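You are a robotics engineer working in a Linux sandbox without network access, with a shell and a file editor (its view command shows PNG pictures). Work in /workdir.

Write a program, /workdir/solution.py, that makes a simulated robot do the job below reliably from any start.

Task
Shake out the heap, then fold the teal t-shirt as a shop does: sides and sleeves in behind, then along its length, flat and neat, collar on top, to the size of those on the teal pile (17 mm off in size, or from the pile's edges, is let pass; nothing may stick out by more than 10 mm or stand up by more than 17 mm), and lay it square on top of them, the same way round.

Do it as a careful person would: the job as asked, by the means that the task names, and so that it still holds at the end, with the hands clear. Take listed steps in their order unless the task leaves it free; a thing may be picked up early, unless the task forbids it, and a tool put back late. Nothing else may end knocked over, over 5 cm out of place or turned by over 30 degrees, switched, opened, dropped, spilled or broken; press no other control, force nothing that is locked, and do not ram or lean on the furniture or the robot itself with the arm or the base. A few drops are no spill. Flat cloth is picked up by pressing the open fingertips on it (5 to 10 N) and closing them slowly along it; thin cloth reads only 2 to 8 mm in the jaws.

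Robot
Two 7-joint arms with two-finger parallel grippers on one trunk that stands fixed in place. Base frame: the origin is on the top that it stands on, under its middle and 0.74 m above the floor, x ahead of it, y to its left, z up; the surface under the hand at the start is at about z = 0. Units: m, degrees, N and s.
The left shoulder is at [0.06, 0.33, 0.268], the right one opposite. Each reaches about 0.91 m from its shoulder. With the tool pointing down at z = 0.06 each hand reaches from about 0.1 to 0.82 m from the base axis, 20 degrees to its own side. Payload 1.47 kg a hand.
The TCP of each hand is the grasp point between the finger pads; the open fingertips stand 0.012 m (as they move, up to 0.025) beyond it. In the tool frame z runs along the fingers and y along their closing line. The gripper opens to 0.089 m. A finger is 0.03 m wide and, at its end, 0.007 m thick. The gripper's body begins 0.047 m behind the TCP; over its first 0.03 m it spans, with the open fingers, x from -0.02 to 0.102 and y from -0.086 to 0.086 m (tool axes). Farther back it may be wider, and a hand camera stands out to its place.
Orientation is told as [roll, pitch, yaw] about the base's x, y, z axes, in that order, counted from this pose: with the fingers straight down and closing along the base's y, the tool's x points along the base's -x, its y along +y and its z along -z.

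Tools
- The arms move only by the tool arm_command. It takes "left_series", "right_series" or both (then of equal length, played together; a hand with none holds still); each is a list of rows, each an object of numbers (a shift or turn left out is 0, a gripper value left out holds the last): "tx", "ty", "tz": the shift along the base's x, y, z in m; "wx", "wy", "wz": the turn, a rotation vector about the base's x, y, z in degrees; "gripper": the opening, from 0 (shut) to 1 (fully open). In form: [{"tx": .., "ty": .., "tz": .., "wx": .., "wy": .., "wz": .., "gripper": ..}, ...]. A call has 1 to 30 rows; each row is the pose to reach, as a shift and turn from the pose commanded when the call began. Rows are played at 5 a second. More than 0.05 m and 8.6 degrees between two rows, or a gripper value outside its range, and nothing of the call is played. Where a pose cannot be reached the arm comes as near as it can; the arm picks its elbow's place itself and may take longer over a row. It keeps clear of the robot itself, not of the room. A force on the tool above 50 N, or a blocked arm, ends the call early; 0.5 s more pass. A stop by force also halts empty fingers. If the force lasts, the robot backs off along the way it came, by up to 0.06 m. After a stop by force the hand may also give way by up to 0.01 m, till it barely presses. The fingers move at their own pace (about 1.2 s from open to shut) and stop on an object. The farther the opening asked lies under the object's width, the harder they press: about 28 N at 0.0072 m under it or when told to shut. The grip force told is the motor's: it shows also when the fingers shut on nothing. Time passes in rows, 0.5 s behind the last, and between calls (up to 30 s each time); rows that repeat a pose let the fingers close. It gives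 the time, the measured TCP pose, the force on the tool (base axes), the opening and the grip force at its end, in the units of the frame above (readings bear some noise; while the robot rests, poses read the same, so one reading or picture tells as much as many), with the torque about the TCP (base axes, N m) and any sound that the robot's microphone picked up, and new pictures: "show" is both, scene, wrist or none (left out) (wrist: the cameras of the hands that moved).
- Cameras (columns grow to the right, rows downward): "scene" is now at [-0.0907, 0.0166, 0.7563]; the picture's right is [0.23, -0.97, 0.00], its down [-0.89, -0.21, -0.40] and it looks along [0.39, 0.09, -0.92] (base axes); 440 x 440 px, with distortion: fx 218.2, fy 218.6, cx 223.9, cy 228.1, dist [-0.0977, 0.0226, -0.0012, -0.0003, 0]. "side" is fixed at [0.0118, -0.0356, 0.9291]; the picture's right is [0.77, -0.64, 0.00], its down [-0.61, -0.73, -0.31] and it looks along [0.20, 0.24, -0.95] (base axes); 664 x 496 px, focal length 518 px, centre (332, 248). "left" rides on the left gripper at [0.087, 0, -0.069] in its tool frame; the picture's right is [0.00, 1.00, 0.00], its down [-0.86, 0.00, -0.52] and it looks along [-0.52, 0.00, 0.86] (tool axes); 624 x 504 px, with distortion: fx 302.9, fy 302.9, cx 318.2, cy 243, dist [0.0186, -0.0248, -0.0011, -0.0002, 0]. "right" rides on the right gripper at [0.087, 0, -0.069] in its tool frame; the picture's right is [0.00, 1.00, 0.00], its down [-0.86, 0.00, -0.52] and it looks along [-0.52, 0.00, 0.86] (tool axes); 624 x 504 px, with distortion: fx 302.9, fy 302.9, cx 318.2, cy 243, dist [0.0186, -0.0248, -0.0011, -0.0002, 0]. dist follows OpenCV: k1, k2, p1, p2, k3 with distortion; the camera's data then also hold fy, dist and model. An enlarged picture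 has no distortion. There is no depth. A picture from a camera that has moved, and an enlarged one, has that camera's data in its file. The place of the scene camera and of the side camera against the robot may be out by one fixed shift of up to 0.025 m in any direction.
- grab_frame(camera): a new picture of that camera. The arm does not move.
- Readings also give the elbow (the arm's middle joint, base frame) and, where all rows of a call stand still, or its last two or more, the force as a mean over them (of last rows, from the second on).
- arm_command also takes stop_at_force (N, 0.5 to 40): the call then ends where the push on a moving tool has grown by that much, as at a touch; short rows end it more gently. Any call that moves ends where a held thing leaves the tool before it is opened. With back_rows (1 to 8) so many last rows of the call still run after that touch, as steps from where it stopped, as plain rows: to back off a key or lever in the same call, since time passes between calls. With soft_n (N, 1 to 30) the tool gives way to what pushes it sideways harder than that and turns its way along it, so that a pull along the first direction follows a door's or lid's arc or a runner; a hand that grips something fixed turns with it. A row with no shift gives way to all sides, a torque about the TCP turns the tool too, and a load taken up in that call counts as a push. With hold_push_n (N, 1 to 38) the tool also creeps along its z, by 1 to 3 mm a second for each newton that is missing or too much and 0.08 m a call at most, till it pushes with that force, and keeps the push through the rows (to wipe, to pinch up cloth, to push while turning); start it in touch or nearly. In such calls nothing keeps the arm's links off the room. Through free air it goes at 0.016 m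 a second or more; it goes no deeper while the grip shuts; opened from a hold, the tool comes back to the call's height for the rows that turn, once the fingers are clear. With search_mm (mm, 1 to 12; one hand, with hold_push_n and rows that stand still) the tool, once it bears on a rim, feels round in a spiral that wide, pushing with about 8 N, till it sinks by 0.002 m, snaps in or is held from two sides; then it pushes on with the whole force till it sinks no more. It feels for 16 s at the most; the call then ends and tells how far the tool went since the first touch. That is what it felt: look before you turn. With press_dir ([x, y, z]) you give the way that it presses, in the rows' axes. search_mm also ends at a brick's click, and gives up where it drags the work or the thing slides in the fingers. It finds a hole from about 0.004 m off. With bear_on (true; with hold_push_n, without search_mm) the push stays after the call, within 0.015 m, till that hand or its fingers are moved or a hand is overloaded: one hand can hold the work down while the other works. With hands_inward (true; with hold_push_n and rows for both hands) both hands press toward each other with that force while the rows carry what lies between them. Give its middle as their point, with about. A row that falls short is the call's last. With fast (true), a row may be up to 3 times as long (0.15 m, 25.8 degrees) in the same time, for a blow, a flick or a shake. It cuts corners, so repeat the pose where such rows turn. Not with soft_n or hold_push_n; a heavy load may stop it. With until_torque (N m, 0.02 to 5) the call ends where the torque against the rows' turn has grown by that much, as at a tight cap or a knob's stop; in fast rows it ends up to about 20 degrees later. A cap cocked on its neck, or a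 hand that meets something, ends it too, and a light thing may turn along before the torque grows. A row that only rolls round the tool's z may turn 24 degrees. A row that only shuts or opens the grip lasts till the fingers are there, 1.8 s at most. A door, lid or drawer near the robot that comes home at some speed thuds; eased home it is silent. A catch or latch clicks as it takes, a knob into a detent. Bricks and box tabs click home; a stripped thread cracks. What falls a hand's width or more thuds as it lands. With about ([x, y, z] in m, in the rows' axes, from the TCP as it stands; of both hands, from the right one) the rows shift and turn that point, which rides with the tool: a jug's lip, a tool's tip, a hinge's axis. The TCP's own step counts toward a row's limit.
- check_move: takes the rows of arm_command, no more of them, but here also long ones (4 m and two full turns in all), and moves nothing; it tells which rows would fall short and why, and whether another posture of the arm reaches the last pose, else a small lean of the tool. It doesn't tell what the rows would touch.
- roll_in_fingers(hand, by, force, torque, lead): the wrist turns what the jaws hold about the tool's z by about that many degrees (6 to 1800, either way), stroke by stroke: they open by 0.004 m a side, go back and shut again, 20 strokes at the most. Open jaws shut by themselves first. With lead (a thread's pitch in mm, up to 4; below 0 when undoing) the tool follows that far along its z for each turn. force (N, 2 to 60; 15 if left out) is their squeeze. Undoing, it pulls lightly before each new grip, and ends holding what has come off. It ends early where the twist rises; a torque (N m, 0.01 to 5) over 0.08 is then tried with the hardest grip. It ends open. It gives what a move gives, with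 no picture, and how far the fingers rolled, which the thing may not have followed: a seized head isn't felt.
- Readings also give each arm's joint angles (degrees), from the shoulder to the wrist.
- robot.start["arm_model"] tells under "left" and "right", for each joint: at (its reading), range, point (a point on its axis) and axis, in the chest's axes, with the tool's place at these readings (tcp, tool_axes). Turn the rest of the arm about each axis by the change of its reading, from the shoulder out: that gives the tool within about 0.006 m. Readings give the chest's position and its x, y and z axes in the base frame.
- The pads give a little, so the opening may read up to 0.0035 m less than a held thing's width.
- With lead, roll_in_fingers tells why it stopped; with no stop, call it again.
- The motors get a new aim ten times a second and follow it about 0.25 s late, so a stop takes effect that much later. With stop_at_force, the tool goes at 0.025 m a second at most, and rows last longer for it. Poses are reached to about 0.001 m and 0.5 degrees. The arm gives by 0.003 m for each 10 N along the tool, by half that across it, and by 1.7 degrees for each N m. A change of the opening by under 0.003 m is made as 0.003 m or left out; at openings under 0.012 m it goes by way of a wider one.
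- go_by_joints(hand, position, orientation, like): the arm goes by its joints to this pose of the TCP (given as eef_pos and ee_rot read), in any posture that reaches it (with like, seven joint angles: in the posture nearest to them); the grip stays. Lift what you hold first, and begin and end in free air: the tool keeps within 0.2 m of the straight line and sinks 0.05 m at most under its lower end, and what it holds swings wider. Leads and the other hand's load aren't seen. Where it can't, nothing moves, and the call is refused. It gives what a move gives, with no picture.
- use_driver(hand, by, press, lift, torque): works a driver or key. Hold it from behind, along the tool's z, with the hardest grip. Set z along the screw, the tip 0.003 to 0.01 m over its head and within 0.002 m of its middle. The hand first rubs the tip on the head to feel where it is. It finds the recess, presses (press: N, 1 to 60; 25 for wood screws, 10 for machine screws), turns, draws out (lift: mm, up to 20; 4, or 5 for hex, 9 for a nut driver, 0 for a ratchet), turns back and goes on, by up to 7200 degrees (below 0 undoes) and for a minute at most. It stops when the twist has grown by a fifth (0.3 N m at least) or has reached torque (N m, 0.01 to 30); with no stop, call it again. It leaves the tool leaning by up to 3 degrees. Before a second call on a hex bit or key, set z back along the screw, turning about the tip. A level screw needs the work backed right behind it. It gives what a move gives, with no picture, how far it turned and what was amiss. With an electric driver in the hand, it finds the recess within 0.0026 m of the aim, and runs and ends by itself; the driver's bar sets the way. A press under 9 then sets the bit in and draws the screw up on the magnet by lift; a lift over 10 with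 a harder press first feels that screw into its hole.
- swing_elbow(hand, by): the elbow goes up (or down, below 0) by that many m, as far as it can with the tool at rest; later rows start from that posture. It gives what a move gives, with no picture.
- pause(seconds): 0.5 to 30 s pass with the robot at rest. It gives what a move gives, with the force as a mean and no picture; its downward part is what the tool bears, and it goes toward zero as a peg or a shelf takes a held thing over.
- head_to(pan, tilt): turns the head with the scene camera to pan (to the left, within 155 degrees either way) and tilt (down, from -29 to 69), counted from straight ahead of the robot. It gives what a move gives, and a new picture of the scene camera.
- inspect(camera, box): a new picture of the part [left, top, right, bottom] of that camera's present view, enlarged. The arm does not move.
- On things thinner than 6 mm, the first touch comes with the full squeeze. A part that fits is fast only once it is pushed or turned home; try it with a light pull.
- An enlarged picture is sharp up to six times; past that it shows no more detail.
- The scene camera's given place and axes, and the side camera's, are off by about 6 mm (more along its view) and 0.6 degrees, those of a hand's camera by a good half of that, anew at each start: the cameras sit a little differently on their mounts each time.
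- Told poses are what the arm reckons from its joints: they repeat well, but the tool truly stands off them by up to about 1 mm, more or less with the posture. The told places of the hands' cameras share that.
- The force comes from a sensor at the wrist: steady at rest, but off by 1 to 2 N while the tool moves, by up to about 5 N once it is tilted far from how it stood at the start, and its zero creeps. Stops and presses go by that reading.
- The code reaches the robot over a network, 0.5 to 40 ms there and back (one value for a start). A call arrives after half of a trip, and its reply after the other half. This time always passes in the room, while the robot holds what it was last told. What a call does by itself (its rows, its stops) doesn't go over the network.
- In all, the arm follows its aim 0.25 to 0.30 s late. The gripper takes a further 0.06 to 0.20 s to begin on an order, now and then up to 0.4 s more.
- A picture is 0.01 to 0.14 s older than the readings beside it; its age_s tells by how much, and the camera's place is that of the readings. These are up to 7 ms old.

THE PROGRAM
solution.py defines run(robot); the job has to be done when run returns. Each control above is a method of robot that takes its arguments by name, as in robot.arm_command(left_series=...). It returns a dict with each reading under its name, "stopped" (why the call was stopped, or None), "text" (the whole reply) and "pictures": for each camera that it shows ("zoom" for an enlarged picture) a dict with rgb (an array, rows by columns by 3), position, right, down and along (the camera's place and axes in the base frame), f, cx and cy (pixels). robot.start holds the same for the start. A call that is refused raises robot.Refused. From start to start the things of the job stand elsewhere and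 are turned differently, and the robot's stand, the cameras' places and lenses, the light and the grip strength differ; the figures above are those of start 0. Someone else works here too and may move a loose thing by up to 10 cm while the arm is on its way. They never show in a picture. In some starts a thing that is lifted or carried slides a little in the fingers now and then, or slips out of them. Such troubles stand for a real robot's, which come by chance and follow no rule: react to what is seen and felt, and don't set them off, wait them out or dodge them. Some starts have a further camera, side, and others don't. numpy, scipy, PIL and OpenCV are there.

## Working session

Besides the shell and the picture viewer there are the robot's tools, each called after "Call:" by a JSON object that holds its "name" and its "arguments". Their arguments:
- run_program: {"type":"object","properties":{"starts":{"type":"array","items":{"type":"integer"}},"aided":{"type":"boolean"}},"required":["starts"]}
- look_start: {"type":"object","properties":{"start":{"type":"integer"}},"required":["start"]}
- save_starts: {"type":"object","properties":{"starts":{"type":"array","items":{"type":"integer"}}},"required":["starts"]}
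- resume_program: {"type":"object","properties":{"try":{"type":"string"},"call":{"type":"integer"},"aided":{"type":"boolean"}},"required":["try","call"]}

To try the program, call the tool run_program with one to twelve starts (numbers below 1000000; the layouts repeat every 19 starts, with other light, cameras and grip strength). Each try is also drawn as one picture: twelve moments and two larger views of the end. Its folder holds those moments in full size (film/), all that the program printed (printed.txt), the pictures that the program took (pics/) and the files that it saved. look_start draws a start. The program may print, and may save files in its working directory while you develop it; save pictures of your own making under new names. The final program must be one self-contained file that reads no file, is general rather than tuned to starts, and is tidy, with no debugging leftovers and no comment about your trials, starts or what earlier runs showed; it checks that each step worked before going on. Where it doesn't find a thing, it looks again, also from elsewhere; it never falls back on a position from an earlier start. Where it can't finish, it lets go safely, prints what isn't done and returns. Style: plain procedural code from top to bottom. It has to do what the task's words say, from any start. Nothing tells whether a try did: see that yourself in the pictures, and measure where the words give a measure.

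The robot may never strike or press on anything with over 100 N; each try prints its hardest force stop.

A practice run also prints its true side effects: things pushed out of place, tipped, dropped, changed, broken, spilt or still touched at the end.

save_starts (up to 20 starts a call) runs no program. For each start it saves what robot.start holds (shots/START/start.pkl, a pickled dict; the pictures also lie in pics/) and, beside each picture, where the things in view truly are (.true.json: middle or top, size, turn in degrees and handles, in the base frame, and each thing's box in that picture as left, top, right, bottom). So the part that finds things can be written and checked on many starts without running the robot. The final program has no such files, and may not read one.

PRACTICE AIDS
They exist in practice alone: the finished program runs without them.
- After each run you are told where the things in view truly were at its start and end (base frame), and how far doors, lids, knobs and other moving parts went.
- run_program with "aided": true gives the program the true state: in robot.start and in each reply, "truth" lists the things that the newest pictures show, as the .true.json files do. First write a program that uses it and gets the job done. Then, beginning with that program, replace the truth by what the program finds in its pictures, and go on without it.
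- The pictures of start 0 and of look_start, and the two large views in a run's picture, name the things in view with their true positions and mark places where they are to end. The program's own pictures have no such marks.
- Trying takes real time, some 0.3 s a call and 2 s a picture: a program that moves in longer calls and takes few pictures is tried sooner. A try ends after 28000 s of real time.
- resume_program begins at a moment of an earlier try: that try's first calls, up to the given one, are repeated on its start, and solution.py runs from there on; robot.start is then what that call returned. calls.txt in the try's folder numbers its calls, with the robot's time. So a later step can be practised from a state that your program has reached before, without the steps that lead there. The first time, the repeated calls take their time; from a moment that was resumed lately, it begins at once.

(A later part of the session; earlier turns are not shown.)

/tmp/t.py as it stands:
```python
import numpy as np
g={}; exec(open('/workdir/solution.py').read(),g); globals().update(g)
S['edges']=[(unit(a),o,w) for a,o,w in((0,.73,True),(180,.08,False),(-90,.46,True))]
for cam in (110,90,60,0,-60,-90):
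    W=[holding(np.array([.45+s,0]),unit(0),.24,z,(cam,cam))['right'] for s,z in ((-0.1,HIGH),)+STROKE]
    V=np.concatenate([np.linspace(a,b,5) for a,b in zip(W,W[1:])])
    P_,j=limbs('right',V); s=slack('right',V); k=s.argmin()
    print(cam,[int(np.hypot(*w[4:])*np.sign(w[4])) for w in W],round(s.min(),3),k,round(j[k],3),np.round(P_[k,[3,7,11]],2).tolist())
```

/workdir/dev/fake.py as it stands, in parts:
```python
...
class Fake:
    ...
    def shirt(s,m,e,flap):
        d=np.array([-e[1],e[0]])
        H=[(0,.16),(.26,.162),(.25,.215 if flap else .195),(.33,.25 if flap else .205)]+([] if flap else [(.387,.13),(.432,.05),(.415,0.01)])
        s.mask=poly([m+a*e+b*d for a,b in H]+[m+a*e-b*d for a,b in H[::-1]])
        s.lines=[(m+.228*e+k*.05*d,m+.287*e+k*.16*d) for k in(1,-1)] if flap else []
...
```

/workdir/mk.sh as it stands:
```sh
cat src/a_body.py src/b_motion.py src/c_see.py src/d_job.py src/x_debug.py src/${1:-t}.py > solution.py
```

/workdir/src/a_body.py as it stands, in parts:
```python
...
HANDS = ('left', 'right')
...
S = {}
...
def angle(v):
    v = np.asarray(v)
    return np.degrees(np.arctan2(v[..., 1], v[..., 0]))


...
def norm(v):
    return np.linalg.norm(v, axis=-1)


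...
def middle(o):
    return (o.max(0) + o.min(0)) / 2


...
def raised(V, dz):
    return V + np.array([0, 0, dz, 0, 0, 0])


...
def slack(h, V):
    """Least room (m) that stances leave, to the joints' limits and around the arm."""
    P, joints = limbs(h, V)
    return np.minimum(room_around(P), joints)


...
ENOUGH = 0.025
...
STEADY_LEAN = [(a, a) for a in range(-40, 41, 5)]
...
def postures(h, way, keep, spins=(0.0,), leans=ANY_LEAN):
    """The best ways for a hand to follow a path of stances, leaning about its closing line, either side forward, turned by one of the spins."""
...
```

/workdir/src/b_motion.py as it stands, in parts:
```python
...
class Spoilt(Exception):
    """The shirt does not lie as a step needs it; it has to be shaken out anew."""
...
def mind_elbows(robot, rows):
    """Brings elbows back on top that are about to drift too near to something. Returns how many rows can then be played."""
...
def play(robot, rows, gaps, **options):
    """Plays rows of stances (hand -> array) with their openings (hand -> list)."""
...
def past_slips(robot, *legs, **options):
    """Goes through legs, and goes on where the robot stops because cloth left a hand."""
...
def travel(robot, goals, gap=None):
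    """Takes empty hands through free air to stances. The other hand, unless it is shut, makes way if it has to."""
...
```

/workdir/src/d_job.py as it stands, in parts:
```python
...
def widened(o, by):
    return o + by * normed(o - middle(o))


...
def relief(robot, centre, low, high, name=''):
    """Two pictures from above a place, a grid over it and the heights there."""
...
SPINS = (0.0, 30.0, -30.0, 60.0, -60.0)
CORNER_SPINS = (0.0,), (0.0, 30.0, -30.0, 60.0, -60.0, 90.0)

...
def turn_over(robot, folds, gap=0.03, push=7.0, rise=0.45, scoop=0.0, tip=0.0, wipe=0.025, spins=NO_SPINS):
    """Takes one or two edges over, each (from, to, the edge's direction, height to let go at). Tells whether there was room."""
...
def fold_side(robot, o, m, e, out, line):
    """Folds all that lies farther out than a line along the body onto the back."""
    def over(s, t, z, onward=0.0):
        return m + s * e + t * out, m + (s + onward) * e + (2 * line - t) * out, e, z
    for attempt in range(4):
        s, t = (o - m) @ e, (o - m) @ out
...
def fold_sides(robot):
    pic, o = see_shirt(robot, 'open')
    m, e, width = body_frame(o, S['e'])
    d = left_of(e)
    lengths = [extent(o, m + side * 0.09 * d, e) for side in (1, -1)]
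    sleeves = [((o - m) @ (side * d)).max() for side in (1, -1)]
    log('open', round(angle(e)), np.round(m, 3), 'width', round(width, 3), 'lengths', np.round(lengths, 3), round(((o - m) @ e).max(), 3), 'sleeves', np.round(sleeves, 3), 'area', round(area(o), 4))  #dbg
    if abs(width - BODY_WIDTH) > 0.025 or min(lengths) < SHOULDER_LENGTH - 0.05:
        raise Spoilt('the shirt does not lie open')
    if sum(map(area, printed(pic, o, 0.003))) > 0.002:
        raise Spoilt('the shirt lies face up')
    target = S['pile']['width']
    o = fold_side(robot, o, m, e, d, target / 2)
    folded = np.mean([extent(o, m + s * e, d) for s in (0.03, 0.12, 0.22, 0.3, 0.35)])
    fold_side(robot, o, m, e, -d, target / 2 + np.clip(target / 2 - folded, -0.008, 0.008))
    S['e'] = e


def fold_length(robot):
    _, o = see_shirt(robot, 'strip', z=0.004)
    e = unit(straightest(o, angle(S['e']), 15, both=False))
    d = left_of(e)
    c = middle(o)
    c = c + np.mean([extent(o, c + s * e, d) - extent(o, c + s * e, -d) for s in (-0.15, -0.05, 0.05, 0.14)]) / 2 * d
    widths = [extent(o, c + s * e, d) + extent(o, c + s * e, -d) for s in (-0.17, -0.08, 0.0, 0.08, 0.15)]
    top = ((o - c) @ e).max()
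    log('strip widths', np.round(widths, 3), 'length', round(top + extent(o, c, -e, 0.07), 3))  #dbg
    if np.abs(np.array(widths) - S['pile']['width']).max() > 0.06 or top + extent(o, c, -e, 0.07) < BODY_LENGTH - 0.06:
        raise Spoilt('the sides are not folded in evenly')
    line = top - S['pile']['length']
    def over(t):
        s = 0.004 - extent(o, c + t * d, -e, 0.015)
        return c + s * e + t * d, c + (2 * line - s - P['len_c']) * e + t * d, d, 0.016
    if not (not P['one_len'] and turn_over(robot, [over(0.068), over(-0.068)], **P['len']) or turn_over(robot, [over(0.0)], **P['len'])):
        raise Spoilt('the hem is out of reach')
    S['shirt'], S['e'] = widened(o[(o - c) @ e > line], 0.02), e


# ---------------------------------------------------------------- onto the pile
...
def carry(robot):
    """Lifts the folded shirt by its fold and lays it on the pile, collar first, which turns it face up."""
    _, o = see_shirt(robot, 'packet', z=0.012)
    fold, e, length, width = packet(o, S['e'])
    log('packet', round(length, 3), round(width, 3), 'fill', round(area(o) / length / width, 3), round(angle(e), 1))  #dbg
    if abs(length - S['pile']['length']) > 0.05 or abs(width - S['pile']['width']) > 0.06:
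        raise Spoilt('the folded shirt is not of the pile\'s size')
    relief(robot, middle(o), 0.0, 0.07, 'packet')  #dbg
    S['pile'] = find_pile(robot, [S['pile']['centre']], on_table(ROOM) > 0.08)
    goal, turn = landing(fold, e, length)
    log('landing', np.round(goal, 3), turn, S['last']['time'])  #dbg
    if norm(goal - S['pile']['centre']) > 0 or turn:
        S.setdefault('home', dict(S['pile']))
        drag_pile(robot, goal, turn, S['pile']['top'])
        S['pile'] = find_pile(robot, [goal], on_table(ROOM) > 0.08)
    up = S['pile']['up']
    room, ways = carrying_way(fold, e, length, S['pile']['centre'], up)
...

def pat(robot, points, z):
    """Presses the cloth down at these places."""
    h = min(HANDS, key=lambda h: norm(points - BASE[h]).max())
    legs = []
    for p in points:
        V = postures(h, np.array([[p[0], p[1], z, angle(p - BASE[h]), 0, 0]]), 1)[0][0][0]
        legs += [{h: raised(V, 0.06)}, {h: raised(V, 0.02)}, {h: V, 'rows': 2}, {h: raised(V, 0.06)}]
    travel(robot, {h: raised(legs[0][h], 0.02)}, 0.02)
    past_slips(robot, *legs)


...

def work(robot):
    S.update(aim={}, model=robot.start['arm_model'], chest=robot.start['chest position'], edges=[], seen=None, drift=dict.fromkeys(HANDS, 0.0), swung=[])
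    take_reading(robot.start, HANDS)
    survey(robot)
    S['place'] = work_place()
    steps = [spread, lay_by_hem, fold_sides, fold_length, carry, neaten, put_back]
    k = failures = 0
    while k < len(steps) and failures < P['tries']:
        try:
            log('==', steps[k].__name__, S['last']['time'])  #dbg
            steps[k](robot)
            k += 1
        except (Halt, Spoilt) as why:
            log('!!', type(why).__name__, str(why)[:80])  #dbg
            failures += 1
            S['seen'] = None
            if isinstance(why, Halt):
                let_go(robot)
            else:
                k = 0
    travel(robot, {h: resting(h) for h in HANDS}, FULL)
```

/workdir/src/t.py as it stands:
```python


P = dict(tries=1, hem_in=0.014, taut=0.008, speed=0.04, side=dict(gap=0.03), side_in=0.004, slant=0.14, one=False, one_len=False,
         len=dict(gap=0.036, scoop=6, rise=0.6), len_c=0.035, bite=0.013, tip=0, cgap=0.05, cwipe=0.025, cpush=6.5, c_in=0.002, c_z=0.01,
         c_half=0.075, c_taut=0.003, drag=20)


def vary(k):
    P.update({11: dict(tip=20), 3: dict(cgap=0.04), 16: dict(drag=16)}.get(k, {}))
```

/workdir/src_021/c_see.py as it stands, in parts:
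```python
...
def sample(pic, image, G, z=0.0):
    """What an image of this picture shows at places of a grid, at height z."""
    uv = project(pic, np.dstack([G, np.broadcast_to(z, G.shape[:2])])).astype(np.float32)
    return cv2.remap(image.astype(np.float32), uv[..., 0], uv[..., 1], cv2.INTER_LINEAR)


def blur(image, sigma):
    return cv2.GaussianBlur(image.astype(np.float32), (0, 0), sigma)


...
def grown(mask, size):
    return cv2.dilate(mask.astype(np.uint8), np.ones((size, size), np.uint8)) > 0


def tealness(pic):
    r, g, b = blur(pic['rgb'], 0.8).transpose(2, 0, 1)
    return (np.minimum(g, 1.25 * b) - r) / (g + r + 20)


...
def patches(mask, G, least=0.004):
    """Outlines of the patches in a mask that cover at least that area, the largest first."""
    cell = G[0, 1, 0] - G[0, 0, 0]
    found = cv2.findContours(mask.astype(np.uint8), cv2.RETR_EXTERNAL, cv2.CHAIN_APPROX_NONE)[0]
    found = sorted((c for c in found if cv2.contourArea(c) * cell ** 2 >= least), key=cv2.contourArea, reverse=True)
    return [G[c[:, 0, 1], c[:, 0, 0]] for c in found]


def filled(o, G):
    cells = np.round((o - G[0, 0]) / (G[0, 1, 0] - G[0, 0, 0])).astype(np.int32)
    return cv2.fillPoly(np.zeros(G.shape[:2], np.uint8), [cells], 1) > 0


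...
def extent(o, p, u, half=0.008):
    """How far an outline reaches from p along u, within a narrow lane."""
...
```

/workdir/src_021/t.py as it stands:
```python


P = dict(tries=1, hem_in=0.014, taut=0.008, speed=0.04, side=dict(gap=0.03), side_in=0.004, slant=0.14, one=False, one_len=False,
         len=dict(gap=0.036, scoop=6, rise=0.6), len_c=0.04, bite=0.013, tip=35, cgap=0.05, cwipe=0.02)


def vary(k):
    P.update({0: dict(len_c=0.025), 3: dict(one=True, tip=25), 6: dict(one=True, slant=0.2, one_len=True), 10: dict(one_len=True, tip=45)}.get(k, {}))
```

View /tmp/a.png

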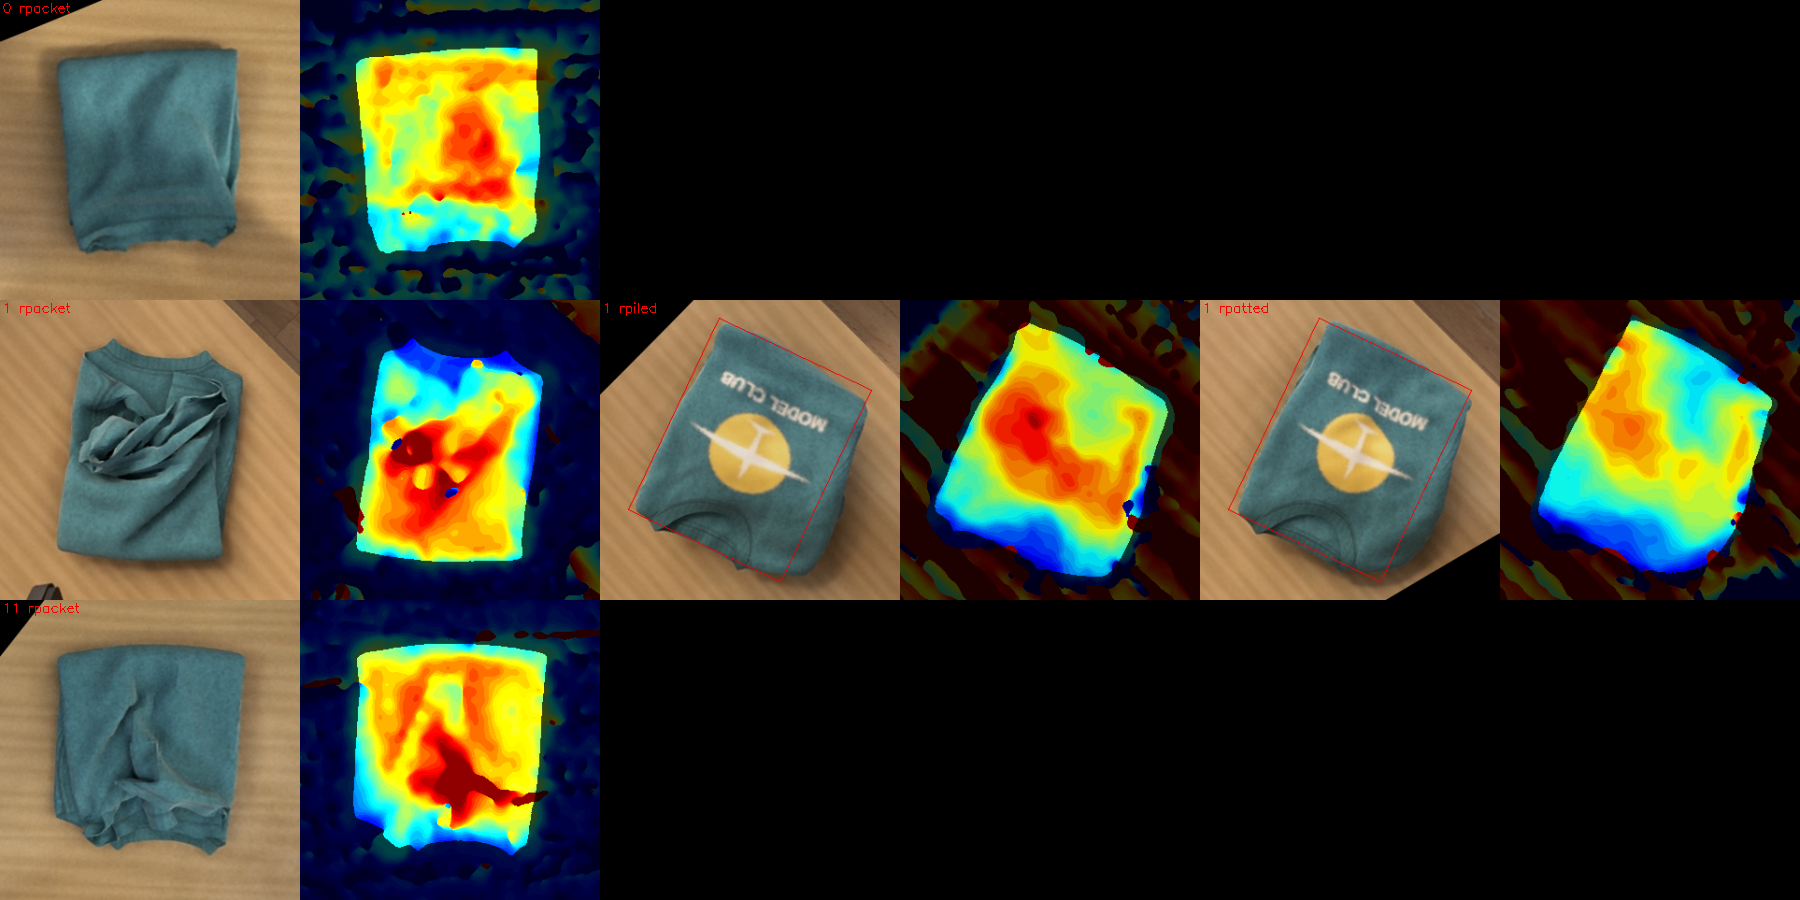

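```bash
cd /workdir
python3 - <<'EOF'
d=open('src/d_job.py').read()
d=d.replace("CORNER_SPINS = (0.0,), (0.0, 30.0, -30.0, 60.0, -60.0, 90.0)","CORNER_SPINS = (0.0,), (0.0, 25.0, -25.0, 50.0, -50.0)")
d=d.replace('''    def over(s, t, z, onward=0.0):
        return m + s * e + t * out, m + (s + onward) * e + (2 * line - t) * out, e, z''','''    def over(s, t, z, onward=0.0):
        crease = line + P['side_c'] - P['taper'] * (s < 0.1)
        return m + s * e + t * out, m + (s + onward) * e + (2 * crease - t) * out, e, z''')
old=d[d.index("    target = S['pile']['width']\n"):d.index("def fold_length(robot):")]
new='''    target = P['width']
    o = fold_side(robot, o, m, e, d, target / 2)
    folded = np.mean([extent(o, m + s * e, d) for s in (0.12, 0.17, 0.22, 0.3, 0.35)])
    o = fold_side(robot, o, m, e, -d, target - np.clip(folded, target / 2 - 0.015, target / 2 + 0.015))
    if P['pat_strip']:
        pat(robot, np.array([m + s * e + t * d for s, k in ((0.25, 1), (0.3, -1), (0.35, 1)) for t in (-0.04 * k, 0.04 * k)]), 0.004, angle(e))
    S['e'] = e


'''
d=d.replace(old,new)
d=d.replace('''    line = top - S['pile']['length']
''','''    line = top - P['length']
''')
old=d[d.index("    if not (not P['one_len']"):d.index("    S['shirt'], S['e'] = widened(o[(o - c)")]
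new='''    hem = c - (extent(o, c, -e, 0.07) - 0.025) * e
    corners = [over(side * (extent(o, hem, side * d) - P['len_in'])) for side in (1, -1)]
    if not turn_over(robot, corners, **P['len']):
        raise Spoilt('the hem is out of reach')
'''
d=d.replace(old,new)
old=d[d.index("def pat(robot, points, z):"):d.index("def work(robot):")]
new='''def pat(robot, points, z, along):
    """Presses the cloth down at these places."""
    options = []
    for h in HANDS:
        best = [[x[0] for x in postures(h, np.array([[p[0], p[1], z, along, 0, 0]]), 1, (0.0,), STEADY_LEAN)] for p in points.mean(0, keepdims=True)]
        V = np.tile(best[0][0][0], (len(points), 1))
        V[:, :2] = points
        options.append((min(slack(h, V).min(), ENOUGH) - best[0][2], h, V))
    _, h, spots = max(options, key=lambda option: option[0])
    legs = []
    for V in spots:
        legs += [{h: raised(V, 0.06)}, {h: raised(V, 0.02)}, {h: V, 'rows': 2}, {h: raised(V, 0.06)}]
    travel(robot, {h: raised(legs[0][h], 0.02)}, P['pat_gap'])
    S['seen'] = None
    past_slips(robot, *legs[1:])


def flatten(robot, centre, along, floor, z, name, rounds):
    """Pats down what stands up of the folded shirt."""
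    for attempt in range(rounds + 1):
        pics, G, H = relief(robot, centre, floor, floor + 0.07, name)
        found = patches(sample(pics[0], tealness(pics[0]), G, floor + 0.015) > 0.06, G)
        H = blur(H, 5) * ~grown(~filled(found[0], G), 25)
        spots = []
        while H.max() > floor + P['flat'] and len(spots) < 9:
            spots.append(G[np.unravel_index(H.argmax(), H.shape)])
            H[norm(G - spots[-1]) < 0.04] = 0
        if not spots or attempt == rounds:
            return
        pat(robot, np.array(spots), z, along)


def neaten(robot):
    pile = S['pile']
    flatten(robot, pile['centre'], angle(pile['up']), pile['top'], pile['top'] + P['pat_z'], 'piled', 2)


'''
d=d.replace(old,new)
d=d.replace("    relief(robot, middle(o), 0.0, 0.07, 'packet')  #dbg\n","")
d=d.replace('''    S['shirt'], S['e'] = widened(o[(o - c) @ e > line], 0.02), e
''','''    S['shirt'], S['e'] = widened(o[(o - c) @ e > line], 0.02), e
    flatten(robot, middle(S['shirt']), angle(e), 0.0, 0.005, 'packet', P['rounds'])
''')
open('src/d_job.py','w').write(d)
open('src/t.py','w').write('''

P = dict(tries=1, hem_in=0.014, taut=0.008, speed=0.04, side=dict(gap=0.03, rise=0.8), side_in=0.004, slant=0.14, one=False, side_c=0.009, taper=0.004,
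         width=0.185, length=0.23, len=dict(gap=0.036, scoop=6, rise=0.6), len_c=0.03, len_in=0.016, bite=0.013, tip=0, cgap=0.05, cwipe=0.025, cpush=6.5, c_in=0.01, c_z=0.012,
         c_half=0.072, c_taut=0.003, drag=20, pat_strip=False, pat_gap=0.025, flat=0.027, pat_z=-0.006, rounds=1)


def vary(k):
    P.update({11: dict(pat_strip=True), 2: dict(pat_strip=True), 16: dict(rounds=0, drag=16)}.get(k, {}))
''')
EOF
sh mk.sh; python3 dev/fake.py 2 -1 | cut -c1-200 | grep -v "press\|pinched\|^over"
```

```text
shirt [array([ 0.25, -0.11]), array([0.5, 0.3])] [np.True_, np.False_] 0 
      swing left 10.3 [0.099 0.106 0.111]
pile {'centre': [0.221, -0.096], 'up': [-0.867, 0.498], 'length': 0.227, 'width': 0.18, 'top': 0.04, 'disc': [0.245, -0.109]} 150.1
relief pile median 0.036 p95 0.036 p99.5 0.036
pile {'centre': [0.22, -0.096], 'up': [-0.867, 0.499], 'length': 0.231, 'width': 0.183, 'top': 0.036, 'disc': [0.245, -0.11]} 150.1
   place [0.52 0.29] -10 [ 0.021 -0.003  0.025  0.026  0.11   0.06   0.135  0.076  0.076  0.033
  0.028  0.093  0.025  0.037  0.076]
   place [0.5  0.27] -10 [0.029 0.005 0.025 0.026 0.116 0.055 0.132 0.076 0.076 0.032 0.027 0.081
 0.03  0.036 0.076]
   place [0.43 0.2 ] -10 [0.015 0.025 0.025 0.025 0.031 0.05  0.084 0.073 0.071 0.029 0.032 0.056
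 0.105 0.028 0.055]
work place [0.43 0.2 ] -10 -0.12
== lay 13.4
both ends: room 0.017 {'right': [0.38, 0.32, 0.0, 9.56, 19.72, 3.32], 'left': [0.59, 0.24, 0.0, -20.03, 0.0, 0.0]}
      swing right 22.0 [0.034 0.034 0.034]
      swing right 28.6 [0.027 0.031 0.034]
stretch 0.24 2.3
change hands: room 0.016 ('left', 'right') {'left': [0.54, 0.18, 0.01, -17.9, 0.0, -0.0], 'right': [0.2, 0.1, 0.01, 71.65, 0.0, 0.0]} 37.0
      swing left 46.3 [0.059 0.07  0.082]
both ends: room 0.025 {'right': [0.53, 0.18, 0.0, 12.41, 9.77, 2.15], 'left': [0.21, 0.1, 0.0, 12.41, -9.77, -2.15]}
stretch 0.248 4.2
      swing left 64.5 [0.009 0.014 0.037]
      ROOM [0.    0.04  0.296] 64.50000000000001 ['run', 'work', 'lay', 'spread', 'glide']
      swing right 67.2 [0.031 0.041 0.049]
laid t 70.7 | l [0.58, 0.42, 0.03] F3.990812005032148e-16 gap 0.0035 q[-3, 27, -6, 114, 4, 37, -104] | r [0.496, -0.058, 0.031] F-3.990812005032148e-16 gap 0.0035 q[39, 25, -7, 118, 5, 36, 85]
== hem 71.4
      swing right 75.1 [0.038 0.053]
hem 0.319 [[0.29, 0.386], [0.234, 0.072]] area 0.1171
hem room 0.025 {'left': [0.301, 0.364, 0.002, 79.888, -3.511, -19.689], 'right': [0.252, 0.089, 0.002, 79.888, 0.0, 0.0]}
laid t 92.1 | l [0.258, 0.372, 0.033] F0.0 gap 0.0035 q[-35, -13, 25, 166, 9, 44, 60] | r [0.207, 0.089, 0.031] F0.0 gap 0.0035 q[48, 17, 21, 133, -12, 30, 0]
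== fold_sides 94.0
open -10 [0.214 0.238] width 0.321 lengths [0.408 0.408] 0.43 sleeves [0.204 0.204] area 0.1376
side 0.092 [0.067 0.068 0.068 0.069 0.103 0.11  0.073] 0.112
turn over: room 0.025 {'left': ([0.565, 0.376, 0.001, -10.0, 0.0, -0.0], [0.528, 0.164, 0.012, -10.0, 0.0, 0.0]), 'right': ([0.261, 0.386, 0.001, 120.0, -10.0, 17.321], [0.237, 0.251, 0.008, 120.0, -1
      swing left 118.1 [0.042 0.042 0.041]
side 0.092 [0.007 0.007 0.007 0.007 0.007 0.007 0.007] 0.008
side 0.086 [0.074 0.075 0.075 0.075 0.11  0.117 0.077] 0.118
turn over: room 0.025 {'left': ([0.494, -0.011, 0.001, -10.0, 0.0, 0.0], [0.534, 0.215, 0.012, -10.0, 0.0, 0.0]), 'right': ([0.208, 0.083, 0.001, -10.0, 0.0, 0.0], [0.234, 0.233, 0.008, -10.0, 0.0, 0.
side 0.086 [0.007 0.007 0.008 0.008 0.007 0.007 0.008] 0.008
== fold_length 132.6
strip widths [0.193 0.193 0.193 0.193 0.193] length 0.43
turn over: room 0.007 {'left': ([0.232, 0.32, 0.001, 80.0, -1.037, -40.434], [0.614, 0.252, 0.016, 80.0, -6.946, -39.392]), 'right': ([0.205, 0.161, 0.001, 80.0, 5.909, -1.042], [0.585, 0.094, 0.016, 
relief packet median 0.003 p95 0.003 p99.5 0.003
== carry 149.3
packet 0.24 0.193 fill 0.94 -10.0
pile {'centre': [0.221, -0.096], 'up': [-0.867, 0.498], 'length': 0.229, 'width': 0.182, 'top': 0.036, 'disc': [0.245, -0.11]} 150.2
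landing [ 0.281 -0.056] -10.0 153.3
drag right 0.025 [0.221, -0.096, 0.02, 60.162, -2.488, -4.337] [0.281, -0.056, 0.02, 50.163, -3.203, -3.839]
      swing right 157.0 [0.1   0.105 0.11 ]
      swing right 159.3 [0.033 0.035 0.038]
   z 0.028 7.2
   z 0.0203 21.0
   F [ 0.          0.         21.02399978]
      swing right 169.1 [0.028 0.032 0.036]
pile {'centre': [0.281, -0.056], 'up': [-0.78, 0.626], 'length': 0.229, 'width': 0.183, 'top': 0.036, 'disc': [0.302, -0.074]} 141.3
carry 0.013 {'left': ([0.423, 0.278, 0.001, 80.0, -6.946, -39.392], [0.411, -0.065, 0.048, 51.26, -25.032, -31.2]), 'right': ([0.398, 0.137, 0.001, 80.0, -3.473, -19.696], [0.317, -0.182, 0.048, 51.26
      swing right 175.3 [0.033 0.034]
      swing left 177.2 [0.017 0.025 0.033]
      swing left 184.8 [0.023 0.032 0.042]
down t 188.9 | l [0.414, -0.062, 0.076] F0.0 gap 0.005 q[21, 27, 14, 112, 43, 52, 54] | r [0.314, -0.186, 0.076] F0.0 gap 0.005 q[42, -3, -9, 147, -7, 55, -12]
== neaten 191.2
      swing right 193.9 [0.035 0.039 0.044]
relief piled median 0.000 p95 0.000 p99.5 0.000
== put_back 198.1
drag right 0.025 [0.281, -0.056, 0.02, 51.26, -3.129, -3.9] [0.221, -0.096, 0.02, 60.163, -2.488, -4.337]
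      swing left 202.4 [0.088 0.101 0.111]
   z 0.048 0.0
   z 0.04 0.0
   z 0.032 0.0
   z 0.024 14.4
   z 0.0206 20.4
   F [ 0.          0.         20.44799978]
      swing right 211.1 [0.017 0.027 0.033]
      swing right 215.7 [0.027 0.031 0.035]
relief patted median 0.000 p95 0.000 p99.5 0.000
end t 221.8 | l [0.377, 0.513, 0.225] F0.0 gap 0.089 q[-12, -24, -16, 141, -8, 57, 6] | r [0.425, -0.349, 0.225] F0.0 gap 0.089 q[8, -24, -10, 141, -5, 57, 4]
 calls 122 cpu 13.123183461
```

```bash
cd /workdir && sed -i 's/len_c=0.03,/len_c=0.045,/' src/t.py && sh mk.sh
```

```text
(no output)
```

Call:
{"name": "run_program", "arguments": {"starts": [0,11,16,1,2]}}

```text
start 0: the program ran to its end; ended at 268 s after 136 calls; force stops 0; side effects: tee pile was pushed out of place; picture: runs/026_start0/film.png
truly, at the start (base frame, m): teal t-shirt middle [0.169, 0.057, 0.032], its own corners (two of the hem, then the upper outer ends) [[0.165, 0.136, 0.001], [0.174, 0.064, 0.001], [0.071, 0.008, 0.001], [0.246, 0.112, 0.001]], the middle of its top edge [0.147, -0.027, 0.005], 20% lying open
truly, at the end (base frame, m): teal t-shirt middle [0.309, 0.393, 0.056], its own corners (two of the hem, then the upper outer ends) [[0.385, 0.428, 0.049], [0.358, 0.336, 0.048], [0.316, 0.342, 0.06], [0.319, 0.425, 0.057]], the middle of its top edge [0.427, 0.356, 0.043], 29% lying open; folded teal t-shirt middle [0.342, 0.392, 0.031], turned -105.0 degrees; folded teal t-shirt middle [0.323, 0.41, 0.01], turned -107.0 degrees; duster middle [0.281, 0.764, 0.018], its own corners [[0.374, 0.816, 0.005], [0.371, 0.729, 0.01], [0.189, 0.758, 0.001], [0.242, 0.85, 0.001]], 25% lying open

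start 11: the program ran to its end; ended at 372 s after 194 calls; force stops 0; side effects: tee pile was pushed out of place; picture: runs/026_start11/film.png
truly, at the start (base frame, m): teal t-shirt middle [0.169, 0.057, 0.032], its own corners (two of the hem, then the upper outer ends) [[0.165, 0.136, 0.001], [0.174, 0.064, 0.001], [0.071, 0.008, 0.001], [0.246, 0.112, 0.001]], the middle of its top edge [0.147, -0.027, 0.005], 20% lying open; folded teal t-shirt middle [0.098, 0.528, 0.031], turned -117.0 degrees
truly, at the end (base frame, m): teal t-shirt middle [0.164, 0.477, 0.023], its own corners (two of the hem, then the upper outer ends) [[0.18, 0.586, 0.065], [0.156, 0.464, 0.044], [0.147, 0.482, 0.019], [0.153, 0.548, 0.017]], the middle of its top edge [0.194, 0.478, 0.014], 17% lying open; folded teal t-shirt middle [0.349, 0.375, 0.031], turned -117.0 degrees; folded teal t-shirt middle [0.348, 0.384, 0.01], turned -118.0 degrees; duster middle [0.281, 0.764, 0.018], its own corners [[0.375, 0.816, 0.005], [0.372, 0.729, 0.01], [0.19, 0.757, 0.001], [0.243, 0.85, 0.001]], 25% lying open

start 16: the program ran to its end; ended at 178 s after 89 calls; force stops 0; side effects: none; picture: runs/026_start16/film.png
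truly, at the start (base frame, m): teal t-shirt middle [0.151, 0.063, 0.032], its own corners (two of the hem, then the upper outer ends) [[0.155, -0.016, 0.001], [0.146, 0.056, 0.001], [0.249, 0.112, 0.001], [0.074, 0.008, 0.001]], the middle of its top edge [0.173, 0.147, 0.005], 20% lying open; folded teal t-shirt middle [0.104, 0.534, 0.031], turned -59.0 degrees
truly, at the end (base frame, m): teal t-shirt middle [0.388, 0.003, 0.006], its own corners (two of the hem, then the upper outer ends) [[0.606, -0.162, 0.005], [0.61, 0.153, 0.002], [0.333, 0.18, 0.003], [0.302, -0.159, 0.001]], the middle of its top edge [0.189, 0.007, 0.002], 90% lying open; folded teal t-shirt middle [0.104, 0.534, 0.031], turned -59.0 degrees; duster middle [0.281, 0.764, 0.018], its own corners [[0.375, 0.816, 0.005], [0.372, 0.729, 0.01], [0.19, 0.757, 0.001], [0.243, 0.85, 0.001]], 25% lying open; folded teal t-shirt middle [0.11, 0.539, 0.01], turned -62.0 degrees

start 1: the program ran to its end; ended at 181 s after 90 calls; force stops 0; side effects: none; picture: runs/026_start1/film.png
truly, at the start (base frame, m): teal t-shirt middle [0.485, 0.274, 0.032], its own corners (two of the hem, then the upper outer ends) [[0.538, 0.333, 0.001], [0.493, 0.276, 0.001], [0.381, 0.309, 0.001], [0.578, 0.259, 0.001]], the middle of its top edge [0.41, 0.231, 0.005], 20% lying open; folded teal t-shirt middle [0.264, -0.012, 0.031], turned 64.0 degrees; folded teal t-shirt middle [0.25, -0.012, 0.01], turned 61.0 degrees
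truly, at the end (base frame, m): teal t-shirt middle [0.456, 0.225, 0.005], its own corners (two of the hem, then the upper outer ends) [[0.308, 0.455, 0.002], [0.191, 0.161, 0.002], [0.454, 0.047, 0.001], [0.606, 0.355, 0.001]], the middle of its top edge [0.64, 0.149, 0.002], 90% lying open; folded teal t-shirt middle [0.251, -0.025, 0.01], turned 70.0 degrees; folded teal t-shirt middle [0.27, -0.001, 0.031], turned 72.0 degrees

start 2: the program ran to its end; ended at 242 s after 124 calls; force stops 0; side effects: none; picture: runs/026_start2/film.png
truly, at the start (base frame, m): teal t-shirt middle [0.476, 0.292, 0.032], its own corners (two of the hem, then the upper outer ends) [[0.424, 0.232, 0.001], [0.468, 0.29, 0.001], [0.581, 0.257, 0.001], [0.383, 0.307, 0.001]], the middle of its top edge [0.551, 0.335, 0.005], 20% lying open; folded teal t-shirt middle [0.222, -0.096, 0.031], turned 59.0 degrees; folded teal t-shirt middle [0.206, -0.097, 0.01], turned 57.0 degrees
truly, at the end (base frame, m): teal t-shirt middle [0.434, 0.228, 0.008], its own corners (two of the hem, then the upper outer ends) [[0.209, 0.22, 0.011], [0.218, 0.247, 0.017], [0.494, 0.244, 0.016], [0.506, 0.178, 0.018]], the middle of its top edge [0.632, 0.213, 0.002], 51% lying open; folded teal t-shirt middle [0.222, -0.096, 0.031], turned 59.0 degrees; folded teal t-shirt middle [0.206, -0.097, 0.01], turned 57.0 degrees
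```

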